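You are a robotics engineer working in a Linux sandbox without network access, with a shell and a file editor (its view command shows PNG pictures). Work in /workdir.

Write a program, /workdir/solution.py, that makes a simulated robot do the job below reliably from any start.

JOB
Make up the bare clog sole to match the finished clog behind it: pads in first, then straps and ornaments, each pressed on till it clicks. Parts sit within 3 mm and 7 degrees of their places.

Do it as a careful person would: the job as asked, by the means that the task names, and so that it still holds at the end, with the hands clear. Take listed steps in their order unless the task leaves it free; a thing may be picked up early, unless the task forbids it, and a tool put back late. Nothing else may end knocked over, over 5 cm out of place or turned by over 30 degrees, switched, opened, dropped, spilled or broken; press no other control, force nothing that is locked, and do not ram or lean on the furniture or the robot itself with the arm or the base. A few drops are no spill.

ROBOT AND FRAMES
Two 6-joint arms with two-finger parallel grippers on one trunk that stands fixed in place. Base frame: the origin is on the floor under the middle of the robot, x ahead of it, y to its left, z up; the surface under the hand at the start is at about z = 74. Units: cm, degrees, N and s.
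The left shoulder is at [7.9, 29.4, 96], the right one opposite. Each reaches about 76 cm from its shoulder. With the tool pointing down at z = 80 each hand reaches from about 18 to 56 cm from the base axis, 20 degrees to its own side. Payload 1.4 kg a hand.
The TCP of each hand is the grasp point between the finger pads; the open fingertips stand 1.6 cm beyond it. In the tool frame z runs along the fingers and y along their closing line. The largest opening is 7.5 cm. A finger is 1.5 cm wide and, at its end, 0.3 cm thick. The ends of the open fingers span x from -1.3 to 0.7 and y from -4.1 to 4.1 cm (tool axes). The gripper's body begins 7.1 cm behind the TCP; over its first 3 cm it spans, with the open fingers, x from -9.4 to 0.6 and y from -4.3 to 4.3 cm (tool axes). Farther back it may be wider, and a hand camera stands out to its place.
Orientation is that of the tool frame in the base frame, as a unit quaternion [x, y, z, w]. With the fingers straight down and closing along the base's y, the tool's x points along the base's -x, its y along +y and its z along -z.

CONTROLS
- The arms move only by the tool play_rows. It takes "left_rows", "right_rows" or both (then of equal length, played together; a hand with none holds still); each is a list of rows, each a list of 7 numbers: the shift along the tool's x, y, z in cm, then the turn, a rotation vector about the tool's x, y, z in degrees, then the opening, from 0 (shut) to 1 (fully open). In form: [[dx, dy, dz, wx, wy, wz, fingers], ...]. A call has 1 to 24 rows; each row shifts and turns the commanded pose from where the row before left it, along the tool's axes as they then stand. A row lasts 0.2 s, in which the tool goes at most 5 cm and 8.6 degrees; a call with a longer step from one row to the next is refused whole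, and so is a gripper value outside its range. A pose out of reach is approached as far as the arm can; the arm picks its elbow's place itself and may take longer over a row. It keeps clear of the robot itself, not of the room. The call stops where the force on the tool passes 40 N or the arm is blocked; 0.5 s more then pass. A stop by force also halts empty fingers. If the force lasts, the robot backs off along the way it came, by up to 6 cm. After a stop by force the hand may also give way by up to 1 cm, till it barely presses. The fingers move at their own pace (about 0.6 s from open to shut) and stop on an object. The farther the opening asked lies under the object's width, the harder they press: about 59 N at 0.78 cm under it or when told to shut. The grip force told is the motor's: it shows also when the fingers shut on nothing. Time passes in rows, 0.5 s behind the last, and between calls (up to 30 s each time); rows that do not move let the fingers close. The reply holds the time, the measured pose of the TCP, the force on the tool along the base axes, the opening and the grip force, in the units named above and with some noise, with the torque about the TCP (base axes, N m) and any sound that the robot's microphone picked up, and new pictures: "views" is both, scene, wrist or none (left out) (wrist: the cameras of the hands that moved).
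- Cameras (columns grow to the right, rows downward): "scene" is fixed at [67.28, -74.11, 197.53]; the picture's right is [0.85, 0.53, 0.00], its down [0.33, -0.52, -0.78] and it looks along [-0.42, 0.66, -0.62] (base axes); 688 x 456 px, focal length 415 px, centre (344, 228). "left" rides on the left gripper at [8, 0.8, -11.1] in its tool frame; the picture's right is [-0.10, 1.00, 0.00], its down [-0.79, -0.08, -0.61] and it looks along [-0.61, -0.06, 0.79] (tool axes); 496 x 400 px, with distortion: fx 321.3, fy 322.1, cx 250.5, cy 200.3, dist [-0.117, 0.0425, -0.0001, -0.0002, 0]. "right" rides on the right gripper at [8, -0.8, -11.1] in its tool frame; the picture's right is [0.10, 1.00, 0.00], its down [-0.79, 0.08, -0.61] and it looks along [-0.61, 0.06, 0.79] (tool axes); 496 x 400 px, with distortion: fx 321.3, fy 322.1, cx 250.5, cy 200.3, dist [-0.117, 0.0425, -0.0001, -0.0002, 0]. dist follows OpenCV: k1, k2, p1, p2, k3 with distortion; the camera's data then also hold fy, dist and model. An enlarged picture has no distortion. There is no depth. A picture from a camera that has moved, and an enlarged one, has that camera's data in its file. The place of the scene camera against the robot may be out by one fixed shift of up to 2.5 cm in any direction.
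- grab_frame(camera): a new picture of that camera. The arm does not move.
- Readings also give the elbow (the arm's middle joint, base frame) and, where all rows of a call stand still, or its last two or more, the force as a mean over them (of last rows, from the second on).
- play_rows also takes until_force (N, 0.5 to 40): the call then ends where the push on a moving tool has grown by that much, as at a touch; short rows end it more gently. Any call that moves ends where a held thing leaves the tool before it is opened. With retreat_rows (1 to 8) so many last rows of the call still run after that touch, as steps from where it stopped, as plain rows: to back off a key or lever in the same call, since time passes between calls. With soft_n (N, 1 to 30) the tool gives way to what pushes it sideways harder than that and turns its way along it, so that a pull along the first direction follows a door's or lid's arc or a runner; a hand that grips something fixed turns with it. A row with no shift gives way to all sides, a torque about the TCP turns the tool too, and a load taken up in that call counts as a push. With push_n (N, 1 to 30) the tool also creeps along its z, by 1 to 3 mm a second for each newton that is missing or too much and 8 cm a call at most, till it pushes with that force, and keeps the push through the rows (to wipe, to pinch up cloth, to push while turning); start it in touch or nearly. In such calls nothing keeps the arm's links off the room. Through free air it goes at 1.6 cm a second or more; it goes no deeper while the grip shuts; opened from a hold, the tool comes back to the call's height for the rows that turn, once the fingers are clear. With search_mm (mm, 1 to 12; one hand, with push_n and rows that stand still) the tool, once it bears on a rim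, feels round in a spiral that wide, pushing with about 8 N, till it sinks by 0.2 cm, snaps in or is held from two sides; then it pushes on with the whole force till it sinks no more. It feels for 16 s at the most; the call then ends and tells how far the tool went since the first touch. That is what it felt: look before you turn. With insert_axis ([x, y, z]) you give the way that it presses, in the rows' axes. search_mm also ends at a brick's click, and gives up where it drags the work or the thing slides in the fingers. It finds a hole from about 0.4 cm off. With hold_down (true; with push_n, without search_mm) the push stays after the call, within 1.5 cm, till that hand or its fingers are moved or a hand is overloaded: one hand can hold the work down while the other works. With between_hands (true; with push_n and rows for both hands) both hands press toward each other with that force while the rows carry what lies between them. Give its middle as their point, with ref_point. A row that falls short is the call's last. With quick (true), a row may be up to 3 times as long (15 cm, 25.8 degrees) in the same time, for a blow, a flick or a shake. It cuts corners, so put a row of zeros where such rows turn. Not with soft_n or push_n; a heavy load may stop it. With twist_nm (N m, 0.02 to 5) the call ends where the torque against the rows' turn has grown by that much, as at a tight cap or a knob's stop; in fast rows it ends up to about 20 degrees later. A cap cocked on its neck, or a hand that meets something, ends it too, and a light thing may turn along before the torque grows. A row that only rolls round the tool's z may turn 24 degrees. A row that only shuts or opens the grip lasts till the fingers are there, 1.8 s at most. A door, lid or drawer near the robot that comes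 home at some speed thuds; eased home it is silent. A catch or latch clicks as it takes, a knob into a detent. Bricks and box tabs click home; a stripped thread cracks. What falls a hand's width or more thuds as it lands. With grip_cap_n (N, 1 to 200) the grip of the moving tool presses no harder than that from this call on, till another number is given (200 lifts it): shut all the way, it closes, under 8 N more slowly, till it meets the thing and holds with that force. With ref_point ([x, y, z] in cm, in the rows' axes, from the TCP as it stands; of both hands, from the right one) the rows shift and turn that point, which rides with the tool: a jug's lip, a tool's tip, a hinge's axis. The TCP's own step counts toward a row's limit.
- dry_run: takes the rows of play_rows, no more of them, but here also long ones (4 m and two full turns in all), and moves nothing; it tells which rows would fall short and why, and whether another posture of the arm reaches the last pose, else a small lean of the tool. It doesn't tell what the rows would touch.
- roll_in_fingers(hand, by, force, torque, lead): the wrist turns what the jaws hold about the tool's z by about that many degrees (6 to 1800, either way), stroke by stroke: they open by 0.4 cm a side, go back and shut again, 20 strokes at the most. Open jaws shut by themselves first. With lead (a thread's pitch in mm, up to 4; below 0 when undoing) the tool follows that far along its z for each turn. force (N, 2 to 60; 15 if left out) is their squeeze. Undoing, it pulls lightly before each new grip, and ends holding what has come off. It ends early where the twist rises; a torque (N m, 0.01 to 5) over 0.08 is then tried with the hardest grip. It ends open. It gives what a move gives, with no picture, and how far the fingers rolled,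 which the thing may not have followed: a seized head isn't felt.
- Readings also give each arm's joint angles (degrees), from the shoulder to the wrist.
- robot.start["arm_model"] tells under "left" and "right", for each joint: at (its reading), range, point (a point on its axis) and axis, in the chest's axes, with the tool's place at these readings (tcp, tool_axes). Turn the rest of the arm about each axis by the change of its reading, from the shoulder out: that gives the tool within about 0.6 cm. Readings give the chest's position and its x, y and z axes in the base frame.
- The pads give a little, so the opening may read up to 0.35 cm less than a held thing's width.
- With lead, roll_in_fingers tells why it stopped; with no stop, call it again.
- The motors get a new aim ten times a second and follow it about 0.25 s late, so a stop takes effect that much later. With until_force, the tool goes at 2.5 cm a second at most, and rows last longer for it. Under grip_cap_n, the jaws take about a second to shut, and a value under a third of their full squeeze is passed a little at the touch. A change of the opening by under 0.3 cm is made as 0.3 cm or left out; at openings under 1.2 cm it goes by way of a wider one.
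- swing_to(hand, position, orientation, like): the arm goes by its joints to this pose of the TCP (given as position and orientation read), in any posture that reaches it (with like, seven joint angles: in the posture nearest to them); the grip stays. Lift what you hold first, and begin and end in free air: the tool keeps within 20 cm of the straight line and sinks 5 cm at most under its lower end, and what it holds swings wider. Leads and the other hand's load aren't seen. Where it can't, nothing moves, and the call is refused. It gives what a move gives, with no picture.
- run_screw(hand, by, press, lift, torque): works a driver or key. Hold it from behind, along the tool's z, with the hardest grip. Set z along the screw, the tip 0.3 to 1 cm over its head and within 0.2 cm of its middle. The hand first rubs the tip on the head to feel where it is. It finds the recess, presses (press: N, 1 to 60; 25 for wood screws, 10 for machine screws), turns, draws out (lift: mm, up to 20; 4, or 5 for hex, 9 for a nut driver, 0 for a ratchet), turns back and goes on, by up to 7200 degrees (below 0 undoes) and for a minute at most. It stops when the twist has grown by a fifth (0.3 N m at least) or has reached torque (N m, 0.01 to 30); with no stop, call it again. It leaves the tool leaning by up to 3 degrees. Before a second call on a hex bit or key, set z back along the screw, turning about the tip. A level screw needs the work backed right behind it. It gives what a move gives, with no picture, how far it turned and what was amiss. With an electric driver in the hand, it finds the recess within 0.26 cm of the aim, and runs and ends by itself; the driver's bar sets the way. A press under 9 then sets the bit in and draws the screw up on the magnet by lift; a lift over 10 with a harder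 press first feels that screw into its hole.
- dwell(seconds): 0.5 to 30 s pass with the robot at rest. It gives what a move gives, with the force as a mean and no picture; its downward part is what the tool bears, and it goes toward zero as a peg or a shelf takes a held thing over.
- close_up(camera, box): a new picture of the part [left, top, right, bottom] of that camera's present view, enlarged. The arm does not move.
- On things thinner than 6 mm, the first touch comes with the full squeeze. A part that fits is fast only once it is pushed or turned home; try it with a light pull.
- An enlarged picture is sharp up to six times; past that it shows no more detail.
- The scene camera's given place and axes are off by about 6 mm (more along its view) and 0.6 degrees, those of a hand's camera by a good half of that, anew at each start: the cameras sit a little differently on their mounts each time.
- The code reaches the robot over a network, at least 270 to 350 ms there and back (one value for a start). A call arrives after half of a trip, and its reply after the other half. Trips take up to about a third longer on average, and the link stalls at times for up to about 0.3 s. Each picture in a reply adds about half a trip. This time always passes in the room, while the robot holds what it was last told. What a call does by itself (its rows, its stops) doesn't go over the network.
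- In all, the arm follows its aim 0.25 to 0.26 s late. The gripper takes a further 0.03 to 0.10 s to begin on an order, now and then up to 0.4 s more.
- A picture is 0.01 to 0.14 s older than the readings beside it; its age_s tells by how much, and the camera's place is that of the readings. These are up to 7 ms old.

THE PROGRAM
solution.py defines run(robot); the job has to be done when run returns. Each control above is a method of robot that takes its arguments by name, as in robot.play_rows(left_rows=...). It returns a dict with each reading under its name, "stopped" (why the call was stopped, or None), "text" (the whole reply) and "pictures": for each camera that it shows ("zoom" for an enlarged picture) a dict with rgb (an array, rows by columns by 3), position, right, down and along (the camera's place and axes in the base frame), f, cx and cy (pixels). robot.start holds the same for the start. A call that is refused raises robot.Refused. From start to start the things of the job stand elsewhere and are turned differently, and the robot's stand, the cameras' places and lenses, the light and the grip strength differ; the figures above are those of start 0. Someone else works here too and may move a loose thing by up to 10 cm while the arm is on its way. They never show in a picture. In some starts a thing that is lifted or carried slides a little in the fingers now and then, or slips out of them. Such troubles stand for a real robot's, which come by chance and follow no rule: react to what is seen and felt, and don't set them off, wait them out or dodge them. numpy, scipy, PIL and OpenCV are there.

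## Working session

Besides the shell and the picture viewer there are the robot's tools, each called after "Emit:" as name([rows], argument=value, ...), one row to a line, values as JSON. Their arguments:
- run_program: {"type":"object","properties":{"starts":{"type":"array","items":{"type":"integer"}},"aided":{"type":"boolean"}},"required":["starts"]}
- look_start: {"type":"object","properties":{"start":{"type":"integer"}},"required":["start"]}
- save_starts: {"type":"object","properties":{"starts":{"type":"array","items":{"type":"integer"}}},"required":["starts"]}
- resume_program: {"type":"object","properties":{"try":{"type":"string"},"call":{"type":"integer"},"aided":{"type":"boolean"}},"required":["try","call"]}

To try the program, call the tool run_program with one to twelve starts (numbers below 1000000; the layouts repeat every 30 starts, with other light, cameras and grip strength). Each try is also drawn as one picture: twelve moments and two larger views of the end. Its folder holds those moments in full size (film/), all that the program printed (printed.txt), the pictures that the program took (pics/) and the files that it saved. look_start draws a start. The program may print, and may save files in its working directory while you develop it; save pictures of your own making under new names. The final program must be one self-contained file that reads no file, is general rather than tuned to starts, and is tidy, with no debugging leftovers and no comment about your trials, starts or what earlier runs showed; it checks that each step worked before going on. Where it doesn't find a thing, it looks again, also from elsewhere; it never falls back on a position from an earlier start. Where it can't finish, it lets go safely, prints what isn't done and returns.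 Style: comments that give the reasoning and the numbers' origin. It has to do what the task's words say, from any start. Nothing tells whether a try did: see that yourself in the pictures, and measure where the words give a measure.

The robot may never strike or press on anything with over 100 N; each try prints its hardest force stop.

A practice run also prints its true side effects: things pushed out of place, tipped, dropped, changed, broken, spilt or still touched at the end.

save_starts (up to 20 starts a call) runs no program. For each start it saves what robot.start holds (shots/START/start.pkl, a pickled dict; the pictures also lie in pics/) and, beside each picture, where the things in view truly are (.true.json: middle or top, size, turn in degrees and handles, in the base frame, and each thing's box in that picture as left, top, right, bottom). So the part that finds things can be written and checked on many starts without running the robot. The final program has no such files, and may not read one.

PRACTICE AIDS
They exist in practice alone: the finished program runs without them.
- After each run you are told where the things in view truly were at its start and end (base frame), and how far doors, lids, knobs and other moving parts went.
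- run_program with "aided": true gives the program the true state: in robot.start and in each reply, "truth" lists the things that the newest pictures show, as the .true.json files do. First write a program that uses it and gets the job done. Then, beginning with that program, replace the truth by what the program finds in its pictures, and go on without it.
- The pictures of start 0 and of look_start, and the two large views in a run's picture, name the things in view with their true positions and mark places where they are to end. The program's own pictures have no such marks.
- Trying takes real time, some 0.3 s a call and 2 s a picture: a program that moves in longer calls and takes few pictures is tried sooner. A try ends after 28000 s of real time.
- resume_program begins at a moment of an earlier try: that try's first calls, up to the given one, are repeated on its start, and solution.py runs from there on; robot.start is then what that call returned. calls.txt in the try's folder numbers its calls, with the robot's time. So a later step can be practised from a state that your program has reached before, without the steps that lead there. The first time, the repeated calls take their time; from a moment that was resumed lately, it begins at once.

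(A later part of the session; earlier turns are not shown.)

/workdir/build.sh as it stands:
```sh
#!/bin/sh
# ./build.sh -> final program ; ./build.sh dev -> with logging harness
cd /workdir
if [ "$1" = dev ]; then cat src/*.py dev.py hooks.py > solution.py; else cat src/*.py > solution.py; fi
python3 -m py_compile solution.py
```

```bash
cd /workdir && for r in 020_start2 026_start21 033_start46 034_start49; do echo "== $r"; cat runs/$r/printed.txt | cut -c1-200 | head -20; done; for r in runs/03[34]_*; do echo "$r: $(grep -c . $r/printed.txt) $(tail -1 $r/log.txt | cut -c1-60)"; done
```

```text
== 020_start2
[417] The red strap: the way down is no longer free.
[535] The brass ornament: it slipped out of the fingers.
[657] The brass ornament: it didn't go into its hole.
[845] The clog is made up.
[845] cpu 30
== 026_start21
[180] The long pad: the sole was not where it had been seen.
[251] The long pad: it slipped out of the fingers.
[355] The round pad: it was not where it had been seen.
[755] The brass ornament: the fingers didn't come to rest beside it.
[819] The brass ornament: the fingers didn't come to rest beside it.
[930] The flower ornament: the way down is no longer free.
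[1064] The clog is made up.
[1064] cpu 41
== 033_start46
[72] The long pad: it was not where it had been seen.
[81] The long pad: the arm was stopped on its way.
[519] The brass ornament: it slipped out of the fingers.
[699] The clog is made up.
[699] cpu 34
== 034_start49
[119] The long pad: the fingers didn't shut on it as they should.
[173] The long pad: it slipped out of the fingers.
[679] The clog is made up.
[679] cpu 44
runs/033_start30: 3 [705 1046s] PRINT The clog is made up.
runs/033_start31: 4 [619 930s] PRINT The clog is made up.
runs/033_start32: 5 [779 1214s] PRINT The clog is made up.
runs/033_start33: 3 [621 927s] PRINT The clog is made up.
runs/033_start34: 2 [679 999s] PRINT The clog is made up.
runs/033_start35: 2 [633 1030s] PRINT The clog is made up.
runs/033_start41: 3 [631 993s] PRINT The clog is made up.
runs/033_start42: 2 [598 853s] PRINT The clog is made up.
runs/033_start46: 5 [699 1116s] PRINT The clog is made up.
runs/033_start47: 2 [601 956s] PRINT The clog is made up.
runs/033_start51: 14 [1275 1856s] PRINT The clog is made up.
runs/033_start52: 2 [721 1110s] PRINT The clog is made up.
runs/034_start103: 2 [692 1087s] PRINT The clog is made up.
runs/034_start111: 4 [844 1288s] PRINT The clog is made up.
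runs/034_start43: 3 [973 1369s] PRINT The clog is made up.
runs/034_start49: 4 [679 1026s] PRINT The clog is made up.
runs/034_start51: 2 [802 1160s] PRINT The clog is made up.
runs/034_start55: 3 [794 1200s] PRINT The clog is made up.
runs/034_start67: 2 [786 1153s] PRINT The clog is made up.
runs/034_start73: 4 [822 1256s] PRINT The clog is made up.
runs/034_start81: 3 [799 1164s] PRINT The clog is made up.
runs/034_start97: 3 [780 1181s] PRINT The clog is made up.
```

```bash
cd /workdir && cat src/b_vision.py src/c_models.py
```

```text
# ----------------------------------------------------------------------------- pictures


class View:
    """One picture with its lens. Points are given in the camera's frame (right, down, along)."""

    def __init__(self, picture):
        self.rgb = cv2.GaussianBlur(picture["rgb"].astype(np.float32), (0, 0), 0.6)
        self.focal = np.array([picture["f"], picture.get("fy", picture["f"])])
        self.centre = np.array([picture["cx"], picture["cy"]])
        self.k1, self.k2 = picture["dist"][:2] if "dist" in picture else (0.0, 0.0)
        self.size = np.array(self.rgb.shape[1::-1])
        self.dots = None

    def project(self, points):
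        flat = points[..., :2] / np.maximum(points[..., 2:], 1.0)
        r2 = np.minimum((flat ** 2).sum(-1, keepdims=True), 1.5)   # the lens model ends at the corners
        return self.centre + self.focal * flat * (1 + self.k1 * r2 + self.k2 * r2 ** 2)

    def rays(self, pixels):
        seen = flat = (np.asarray(pixels, float) - self.centre) / self.focal
        for _ in range(6):
            r2 = (flat ** 2).sum(-1, keepdims=True)
            flat = seen / (1 + self.k1 * r2 + self.k2 * r2 ** 2)
        return np.concatenate([flat, np.ones_like(flat[..., :1])], -1)

    def holds(self, pixels, margin=4):
        return ((pixels > margin) & (pixels < self.size - 1 - margin)).all(-1)

    def blank(self):
        return np.zeros(self.rgb.shape[:2], np.uint8)

    def bright_dots(self):
        """Centres of the small pale specks in the picture: the straps' stitches."""
        if self.dots is None:
            pale = self.rgb.min(2)
            speck = cv2.morphologyEx(pale, cv2.MORPH_TOPHAT, np.ones((13, 13)))
            half = cv2.dilate(speck, np.ones((7, 7))) / 2
            _, labels, stats, _ = cv2.connectedComponentsWithStats(((speck > half) & (half > 8)).astype(np.uint8))
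            weight = (speck - half + 1).ravel()
            sums = [np.bincount(labels.ravel(), weight * k)[1:]
                    for k in (*np.indices(pale.shape).reshape(2, -1)[::-1], 1)]
            sized = (stats[1:, 4] >= 3) & (stats[1:, 4] < 300)
            self.dots = (np.c_[sums[0], sums[1]] / sums[2][:, None])[sized]
        return self.dots


def sample(image, pixels):
    """Bilinear samples of an image at an array of pixels of any shape."""
    if pixels.size == 0:
        return np.zeros(pixels.shape[:-1] + image.shape[2:], image.dtype)
    grid = pixels.astype(np.float32).reshape(-1, pixels.shape[-2], 2)
    out = cv2.remap(image, grid, None, cv2.INTER_LINEAR, borderMode=cv2.BORDER_REPLICATE)
    return out.reshape(pixels.shape[:-1] + image.shape[2:])


def likeness(colour, rgb):
    """How much pixels look like a material, 0 to 1.

    The tests use differences over the sum of the channels, which shade and exposure leave alone;
    each limit lies about midway between the material and the mat or wood that it is seen against.
    """
    r, g, b = np.moveaxis(rgb, -1, 0)
    total = r + g + b + 30
    warm, sunny = (r - g) / total, (g - b) / total
    if colour == "mat":
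        margin = np.minimum(-warm - 0.035, sunny + 0.035)
    elif colour == "wood":
        margin = np.minimum(np.minimum(warm - 0.015, sunny - 0.02), (total - 230) / 1500)
    elif colour == "pad":
        margin = np.minimum(np.minimum(warm - sunny - 0.05, 0.16 + 2 * sunny - warm), (520 - total) / 1500)
    elif colour == "red":
        margin = warm - 2 * np.abs(sunny) - 0.12
    elif colour == "blue":
        margin = np.minimum(-sunny - 0.07, -warm - sunny - 0.13)
    elif colour == "yellow":
        margin = np.minimum(np.minimum(sunny - warm - 0.01, warm + 0.025), sunny - 0.035)
    elif colour == "white":
        margin = np.minimum((np.minimum(r, b) - 105) / 900, 0.075 - np.abs(warm) - np.abs(sunny))
    elif colour == "bright":
        margin = np.minimum(warm + 0.04, (r - 60) / 900)
    else:       # the dark grey fingers
        margin = np.minimum(warm + 0.05, (330 - total) / 1500)
    return 1 / (1 + np.exp(np.clip(-50 * margin, -30, 30)))


def find_edges(view, pixels, normals, reach, colour, plain=False):
    """Where, along each outward normal, the material ends: offsets in pixels, and which were found.

    A plain edge is one where the material only has to get darker (a rim of the wooden sole).
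    Colour picks the edge; its place is the peak of the plain gradient, which has no bias.
    """
    offsets = np.arange(-reach - 3, reach + 3.01, 0.5)
    line = pixels[:, None] + normals[:, None] * offsets[None, :, None]
    sideways = normals[:, None, ::-1] * (1, -1)
    strip = sum(sample(view.rgb, line + k * sideways) for k in (-1, 0, 1)) / 3
    alike, fall = likeness(colour, strip), strip[:, 4:-8] - strip[:, 8:-4]
    if plain:
        slope, trust = fall.sum(2) / 1.7, alike[:, :-12]
    else:
        slope, trust = np.linalg.norm(fall, axis=2), alike[:, :-12] * (1 - 0.6 * alike[:, 12:])
    offsets, i = offsets[6:-6], np.arange(len(pixels))
    best = np.sqrt(np.maximum(slope, 0)) * trust * np.exp(-0.5 * (offsets / reach) ** 2)
    k = np.clip(best.argmax(1), 1, len(offsets) - 2)
    trusted = trust[i, k] > 0.25
    for _ in range(3):
        k = np.clip(k + np.sign(slope[i, k + 1] - slope[i, k - 1]).astype(int)
                    * (np.maximum(slope[i, k + 1], slope[i, k - 1]) > slope[i, k]), 1, len(offsets) - 2)
    before, peak, after = slope[i, k - 1], slope[i, k], slope[i, k + 1]
    fraction = np.clip(0.5 * (before - after) / np.minimum(before - 2 * peak + after, -1e-6), -1, 1)
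    return offsets[k] + 0.5 * fraction, trusted & (peak > 6) & (peak >= before) & (peak >= after)


class Solid:
    """A closed surface through a stack of rings, for outlines and for what it hides."""

    def __init__(self, rings):
        rings = np.asarray(rings, float)
        caps = np.repeat(rings.mean(1, keepdims=True), rings.shape[1], 1)
        rings = np.concatenate([caps[:1], rings, caps[-1:]])
        self.points = rings.reshape(-1, 3)
        here = np.arange(len(self.points)).reshape(rings.shape[:2])
        beside = np.roll(here, -1, 1)
        self.faces = np.stack([here[:-1], beside[:-1], beside[1:], here[1:]], -1).reshape(-1, 4)
        corners = self.points[self.faces]
        self.middles = corners.mean(1)
        normals = np.cross(corners[:, 2] - corners[:, 0], corners[:, 3] - corners[:, 1])
        self.normals = unit(normals) * np.sign((normals * self.middles).sum())
        face = here[:-1]
        # Each edge: its two points, then the two faces that meet in it.
        self.edges = np.concatenate([
            np.stack([here[1:-1], beside[1:-1], face[:-1], face[1:]], -1).reshape(-1, 4),
            np.stack([here[1:-2], here[2:-1], face[1:-1], np.roll(face, 1, 1)[1:-1]], -1).reshape(-1, 4)])

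    @classmethod
    def prism(cls, outline, levels):
        """An outline drawn up through (height, scale) levels."""
        return cls([np.c_[outline * scale, np.full(len(outline), z)] for z, scale in levels])

    def facing(self, seen_at):
        return ((self.middles - inv(seen_at)[:3, 3]) * self.normals).sum(1) < 0

    def paint(self, view, seen_at, mask):
        pixels = np.round(view.project(apply(seen_at, self.points)) * 16).astype(np.int32)
        for corners in pixels[self.faces[self.facing(seen_at)]]:
            cv2.fillConvexPoly(mask, corners, 1, cv2.LINE_8, 4)
        return mask

    def outline(self, view, seen_at):
        """Points on the outline every 5 pixels: on the solid, in the picture, and their outward normals."""
        facing = self.facing(seen_at)
        edges = self.edges[facing[self.edges[:, 2]] != facing[self.edges[:, 3]]]
        pixels = view.project(apply(seen_at, self.points))
        pieces = pixels[edges[:, 1]] - pixels[edges[:, 0]]
        ends = np.r_[0, np.cumsum(np.linalg.norm(pieces, axis=1))]
        at = np.arange(1, ends[-1], np.clip(ends[-1] / 60, 1, 5))
        i = np.searchsorted(ends, at) - 1
        share = ((at - ends[i]) / np.diff(ends)[i])[:, None]
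        edges = edges[i]
        points = self.points[edges[:, 0]] * (1 - share) + self.points[edges[:, 1]] * share
        pixels = view.project(apply(seen_at, points))
        bulge = points + 0.01 * (self.normals[edges[:, 2]] + self.normals[edges[:, 3]])
        normals = unit(pieces[i])[:, ::-1] * (1, -1)
        normals *= np.sign(((view.project(apply(seen_at, bulge)) - pixels) * normals).sum(1))[:, None]
        return points, pixels, normals


class Cues:
    """What a picture says about a model: points on it, each seen so far off along a direction."""

    def __init__(self, view, hidden, reach):
        self.view, self.hidden, self.reach = view, hidden, reach
        self.rows, self.wanted = np.zeros((0, 8)), 0
        self.seat = np.eye(4)    # while a seated part adds its cues to the sole's: its place there
        self.floor = -np.inf     # below this height a seated part is inside the sole

    def in_sight(self, points, pixels):
        return self.view.holds(pixels) & (sample(self.hidden, pixels) == 0) & (points[:, 2] > self.floor)

    def edges(self, points, pixels, normals, colour, plain=False, noise=1.0):
        keep = self.in_sight(points, pixels)
        if keep.any():
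            points, pixels, normals = points[keep], pixels[keep], normals[keep]
            offsets, found = find_edges(self.view, pixels, normals, self.reach, colour, plain)
            self.add(points[found], (pixels + normals * offsets[:, None])[found], normals[found], noise)
            self.wanted += len(points)

    def outline(self, solid, seen_at, colour, noise=1.0):
        points, pixels, normals = solid.outline(self.view, seen_at)
        outer = sample(solid.paint(self.view, seen_at, self.view.blank()), pixels + 2.5 * normals) == 0
        self.edges(points[outer], pixels[outer], normals[outer], colour, noise=noise)

    def rim(self, points, outward, seen_at, colour, plain=True, noise=1.0):
        """An edge of a level face; `outward` lies in the face and points away from its material."""
        pixels = self.view.project(apply(seen_at, points))
        ahead = self.view.project(apply(seen_at, points + 0.01 * np.cross(outward, (0, 0, 1)))) - pixels
        normals = unit(ahead)[:, ::-1] * (1, -1)
        beyond = self.view.project(apply(seen_at, points + 0.01 * outward)) - pixels
        self.edges(points, pixels, normals * np.sign((normals * beyond).sum(1))[:, None], colour, plain, noise)

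    def dots(self, points, pixels):
        """Stitches: each takes the nearest speck, and fixes both image axes."""
        specks = self.view.bright_dots()
        keep = self.in_sight(points, pixels)
        if len(specks) and keep.any():
            gaps = np.linalg.norm(pixels[keep, None] - specks, axis=2)
            near = gaps.min(1) < self.reach
            for axis in np.eye(2):
                self.add(points[keep][near], specks[gaps.argmin(1)[near]], np.tile(axis, (near.sum(), 1)), 0.35)
            self.wanted += 2 * keep.sum()

    def add(self, points, pixels, normals, noise):
        self.rows = np.vstack([self.rows, np.c_[apply(self.seat, points), pixels, normals, np.full(len(points), noise)]])

    def misses(self, seen_at):
        """For each cue: by how many pixels the model misses it, its noise, and the miss's slopes for a step of the model."""
        points, pixels, normals, noise = np.split(self.rows, (3, 5, 7), axis=1)
        seen = apply(seen_at, points)
        pull = normals * self.view.focal / seen[:, 2:]
        pull = np.c_[pull, -(pull * seen[:, :2]).sum(1) / seen[:, 2]] @ seen_at[:3, :3]
        return np.c_[((self.view.project(seen) - pixels) * normals).sum(1), noise, pull, np.radians(np.cross(points, pull))]


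class Fit:
    """A model's pose, refined from a guess on one picture or more.

    Each sight is a view, its mask of what is hidden, and the pose in the camera's frame of the frame that
    the guess is given in. `spread` says how far the guess may be off, along and about `axes`; it keeps
    whatever the pictures can't tell near the guess. `score` is the share of the visible features that
    were found where the result puts them, and `count` their number.
    """

    def __init__(self, model, sights, guess, axes, spread, reaches, start=None):
        self.pose = guess if start is None else start
        turned = np.kron(np.eye(2), guess[:3, :3].T @ axes[:3, :3]) / spread
        stiffness = turned @ turned.T
        for reach in reaches:
            self.score, self.count = 0.0, 0
            found = [(Cues(view, hidden, reach), frame) for view, hidden, frame in sights]
            for cues, frame in found:
                model.look_for(cues, frame @ self.pose)
            if sum(len(cues.rows) for cues, _ in found) < 10:
                return
            for _ in range(4):
                rows = np.vstack([cues.misses(frame @ self.pose) for cues, frame in found])
                miss, noise, slopes = rows[:, 0], rows[:, 1], rows[:, 2:]
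                # Cauchy weights drop false edges; a wide search makes all of them less certain.
                scale = max(0.6, reach / 4)
                weight = 1 / (1 + (miss / scale) ** 2) / (noise * scale * 2) ** 2
                drift = unstep(inv(guess) @ self.pose)
                change = np.linalg.solve(slopes.T * weight @ slopes + stiffness,
                                         slopes.T @ (weight * miss) + stiffness @ drift)
                self.pose = self.pose @ step(-change)
            self.count = int((np.abs(miss) < 1.3).sum())
            self.score = self.count / sum(cues.wanted for cues, _ in found)


# ----------------------------------------------------------------------------- the clog
# All sizes were measured by fitting these same models to close-ups taken from several sides.

BENCH_Z = 74.0
SOLE_HEIGHT, CLOG_HEIGHT = 3.4, 9.6
RISER = (28.0, 12.5, 4.0)          # the block that the finished clog stands on
PLAY = 0.05                        # between a part and the wall of its slot or recess
# The sole's frame lies in its flat top, x towards the toe.
SOLE_OUTLINE = np.array([
    (12.68, 0.26), (12.58, 1.45), (12.27, 2.17), (11.71, 2.75), (10.44, 3.56), (9.06, 4.15), (7.7, 4.47),
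    (4.93, 4.84), (3.64, 4.68), (1.89, 4.31), (-1.39, 3.42), (-3.0, 3.03), (-5.34, 3.04), (-6.94, 2.97),
    (-8.53, 2.83), (-10.45, 2.31), (-11.28, 1.94), (-12.01, 1.41), (-12.33, 0.79), (-12.43, -0.1),
    (-12.34, -0.99), (-11.96, -1.68), (-11.33, -2.16), (-9.78, -2.83), (-8.74, -3.16), (-7.46, -3.36),
    (-6.17, -3.49), (-2.97, -3.65), (-0.24, -4.23), (1.63, -4.57), (3.31, -4.81), (5.0, -4.9),
    (7.54, -4.34), (8.97, -3.91), (10.58, -3.1), (11.79, -2.21), (12.24, -1.68), (12.58, -0.97)])
LYING = shift(z=1.0) @ turn(y=90)  # a strap on its side, its crown towards x


def level_rim(outline, z, gap, hole=False):
    """Points along a closed anticlockwise outline, and at each the direction away from the material."""
    points, ahead = along_line(np.vstack([outline, outline[:1]]), gap)
    outward = ahead[:, ::-1] * ((-1, 1) if hole else (1, -1))
    return np.c_[points, np.full(len(points), z)], np.c_[outward, np.zeros(len(points))]


def faces_camera(points, outward, seen_at):
    return (unit(inv(seen_at)[:3, 3] - points) * outward).sum(1)


class Part:
    """A loose part. Its frame lies in the middle of its underside, z up."""

    rests = (np.eye(4),)              # the ways in which it can lie on a level surface
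    depth = 0.0                       # how far it goes in, from the first touch to its seat
    caught = 0.0                      # once it has sunk this far, it has found the hole

    def __init__(self, name, colour, solid, seat, symmetry):
        self.name, self.colour, self.solid = name, colour, solid
        self.face = solid             # what of it always shows its colour
        self.seat = seat              # its place in the sole's frame
        self.symmetry = symmetry      # a turn about z after which it looks the same
        self.height = solid.points[:, 2].max()
        self.boxes = [(solid.points.min(0), solid.points.max(0))]
        self.pose = None              # where it is known to be, in the base frame
        self.last = None              # where it was before it went missing
        self.rim = None               # the edge of its top
        self.handled = False          # once it has been in the fingers, it may turn up on the sole too
        self.seated = self.done = False

    def lose(self, spot):
        self.pose, self.last, self.seated, self.done = None, spot[:2], False, False

    def paint(self, view, seen_at, mask):
        return self.solid.paint(view, seen_at, mask)

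    def look_for(self, cues, seen_at):
        cues.floor = self.depth + 0.1 if self.seated else -np.inf
        cues.outline(self.solid, seen_at, self.colour)


class Pad(Part):
    """An oval 0.8 thick. In the finished clog it stands 0.2 to 0.3 proud of the sole."""

    depth, caught = 0.6, 0.28

    def __init__(self, name, length, width, x, y):
        self.edge = ellipse(length / 2, width / 2)
        super().__init__(name, "pad", Solid.prism(self.edge, [(0, 1), (0.8, 1)]), shift(x, y, -self.depth), 180)
        self.length, self.width, self.rim = length, width, level_rim(self.edge, 0.8, 0.2)

    def holes(self):
        return [self.edge + PLAY * unit(self.edge) + self.seat[:2, 3]]

    def look_for(self, cues, seen_at):
        """Besides the outline, the near edge of its top, which is lighter than its side."""
        super().look_for(cues, seen_at)
        points, outward = self.rim
        near = faces_camera(points, outward, seen_at) > 0.1
        cues.rim(points[near], outward[near], seen_at, "pad")


class Strap(Part):
    """A rigid arch, 2 wide (x) and 0.4 thick: two straight legs under a slightly squared half ellipse."""

    rests = (np.eye(4), LYING)
    width, depth, caught = 2.0, 1.0, 0.5

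    def __init__(self, colour, half_span, leg, rise, x, y):
        self.half_span, self.leg, self.rise = half_span, leg, rise
        middle, outward = self.arch(np.linspace(0, 180, 25))
        middle = np.vstack([(half_span, 0), (half_span, 0.17), middle, (-half_span, 0.17), (-half_span, 0)])
        outward = np.vstack([(1, 0), (1, 0), outward, (-1, 0), (-1, 0)])
        section = np.array([(1, .155), (.955, .2), (-.955, .2), (-1, .155),
                            (-1, -.155), (-.955, -.2), (.955, -.2), (1, -.155)])
        taper = np.r_[0.5, np.ones(len(middle) - 2), 0.5]      # the feet are chamfered
        rings = [np.c_[section[:, 0], m + k * section[:, 1:] * o] for m, o, k in zip(middle, outward, taper)]
        super().__init__(colour + " strap", colour, Solid(rings), shift(x, y, -self.depth), 180)
        # The brass stud for an ornament, and its washer.
        self.stud = Solid.prism(ellipse(0.3, 0.3, 12), [(self.height, 2), (self.height + 0.1, 1), (self.height + 0.55, 1)])
        self.boxes[0][1][2] += 0.55
        self.rim = level_rim(ellipse(0.3, 0.3), self.height + 0.55, 0.2)
        # Two rows of 25 stitches, 0.75 to either side and evenly spread over the arch's angle.
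        middle, outward = self.arch(np.linspace(5, 175, 25))
        self.stitches = np.vstack([np.c_[np.full(25, side), middle + 0.22 * outward] for side in (-0.752, 0.752)])
        self.stitch_normals = np.tile(np.c_[np.zeros(25), outward], (2, 1))

    def arch(self, angles):
        """Points (y, z) on the arch's middle line, and its outward normals."""
        cos, sin, power = np.cos(np.radians(angles)), np.maximum(np.sin(np.radians(angles)), 1e-9), 0.82
        return (np.c_[self.half_span * cos, self.leg + self.rise * sin ** power],
                unit(np.c_[self.rise * power * sin ** (power - 1) * cos, self.half_span * sin]))

    def holes(self):
        corners = np.array([(1, 1), (-1, 1), (-1, -1), (1, -1)]) * (1 + PLAY, 0.2 + PLAY)
        return [corners + self.seat[:2, 3] + (0, side * self.half_span) for side in (-1, 1)]

    def paint(self, view, seen_at, mask):
        return self.stud.paint(view, seen_at, super().paint(view, seen_at, mask))

    def look_for(self, cues, seen_at):
        others = cues.hidden
        cues.hidden = others | cv2.dilate(self.stud.paint(cues.view, seen_at, cues.view.blank()), np.ones((5, 5)))
        super().look_for(cues, seen_at)
        seen = apply(seen_at, self.stitches)
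        # Stitches count once the outline has settled, if they face the camera and show as separate specks.
        if cues.reach <= 4 and cues.view.focal[0] / seen_at[2, 3] > 22:
            facing = (unit(seen) * (self.stitch_normals @ seen_at[:3, :3].T)).sum(1) < -0.3
            cues.dots(self.stitches[facing], cues.view.project(seen[facing]))
        cues.hidden = others


class Ornament(Part):
    """A button 0.8 high with a low dome on top and a socket for a strap's stud below."""

    depth, caught = 0.5, 0.25

    def __init__(self, name, colour, edge, width, symmetry):
        self.width = width
        super().__init__(name, colour, Solid.prism(edge, [(0, 1), (0.8, 1)]), None, symmetry)
        self.rim, self.dome = level_rim(edge, 0.8, 0.1), level_rim(ellipse(0.485, 0.485), 0.8, 0.2, hole=True)
        self.face, self.strap = Solid.prism(edge, [(0.75, 1), (0.8, 1)]), None

    def look_for(self, cues, seen_at):
        """Only its flat top shows well: that is brighter than its sides and its dome."""
        points, outward = self.rim
        near = faces_camera(points, outward, seen_at) > 0
        cues.rim(points[near], outward[near], seen_at, "bright")
        cues.rim(points[~near], outward[~near], seen_at, "bright", plain=False)
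        cues.rim(*self.dome, seen_at, "bright", noise=2.0)


def make_parts():
    """The pads, the straps from the lowest to the highest, and the ornaments."""
    angle = np.linspace(0, 2 * np.pi, 72, endpoint=False)
    petals = ellipse(1, 1, 72) * (1.158 + 0.34 * np.abs(np.sin(3 * angle)))[:, None]
    pads = [Pad("long pad", 6.2, 4.0, 5.343, 0.087), Pad("round pad", 5.0, 4.2, -7.885, -0.212)]
    straps = [Strap("yellow", 2.983, 1.44, 2.25, 8.746, 0.16), Strap("red", 3.995, 1.5, 3.285, 4.944, 0.0),
              Strap("blue", 3.355, 1.58, 4.41, 1.144, -0.22)]
    ornaments = [Ornament("brass ornament", "yellow", ellipse(0.855, 0.855, 32), 1.7, 30) for _ in range(2)]
    return pads, straps, ornaments + [Ornament("flower ornament", "white", petals, 2.7, 60)]


class Sole:
    """A sole with whatever is already seated on it."""

    def __init__(self, parts):
        self.parts = parts
        self.pose = None
        self.solid = Solid.prism(SOLE_OUTLINE, [(-SOLE_HEIGHT, 1), (0, 1)])
        self.boxes = [(np.array([x0, -y, -SOLE_HEIGHT]), np.array([x1, y, 0]))
                      for x0, x1, y in ((-12.5, -1.5, 3.7), (-1.5, 10, 4.9), (10, 12.7, 3.6))]
        self.outline = level_rim(SOLE_OUTLINE, 0, 0.4)
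        self.rims = {part: [np.concatenate(k) for k in zip(*(level_rim(h, 0, 0.25, True) for h in part.holes()))]
                     for part in parts if not isinstance(part, Ornament)}

    def bears(self, place):
        return cv2.pointPolygonTest(SOLE_OUTLINE.astype(np.float32), tuple((inv(self.pose) @ place)[:2, 3]), False) > 0

    def put(self, place):
        self.pose = place
        for part in self.parts:
            if part.seated:
                part.pose = place @ part.seat

    def paint(self, view, seen_at, mask):
        return self.solid.paint(view, seen_at, mask)

    def look_for(self, cues, seen_at):
        others, covered = cues.hidden, cues.view.blank()
        standing = [part for part in self.parts if part.seated and not isinstance(part, Pad)]
        # Ornaments hide straps, and a strap those that are farther from the camera.
        for part in sorted(standing, key=lambda part: (isinstance(part, Strap),
                                                       np.linalg.norm(apply(seen_at @ part.seat, (0, 0, 3))))):
            if isinstance(part, Strap):
                cues.seat = part.seat
                part.look_for(cues, seen_at @ part.seat)
                cues.seat, cues.floor = np.eye(4), -np.inf
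            cues.hidden = others | cv2.dilate(part.paint(cues.view, seen_at @ part.seat, covered), np.ones((7, 7)))
        cues.rim(*self.outline, seen_at, "wood", noise=1.5)
        for part, rim in self.rims.items():
            if not part.seated:
                cues.rim(*rim, seen_at, "wood")
        cues.hidden = others
```

```bash
cd /workdir && ./build.sh dev && diff -r src src_034 && echo same
```

```text
same
```

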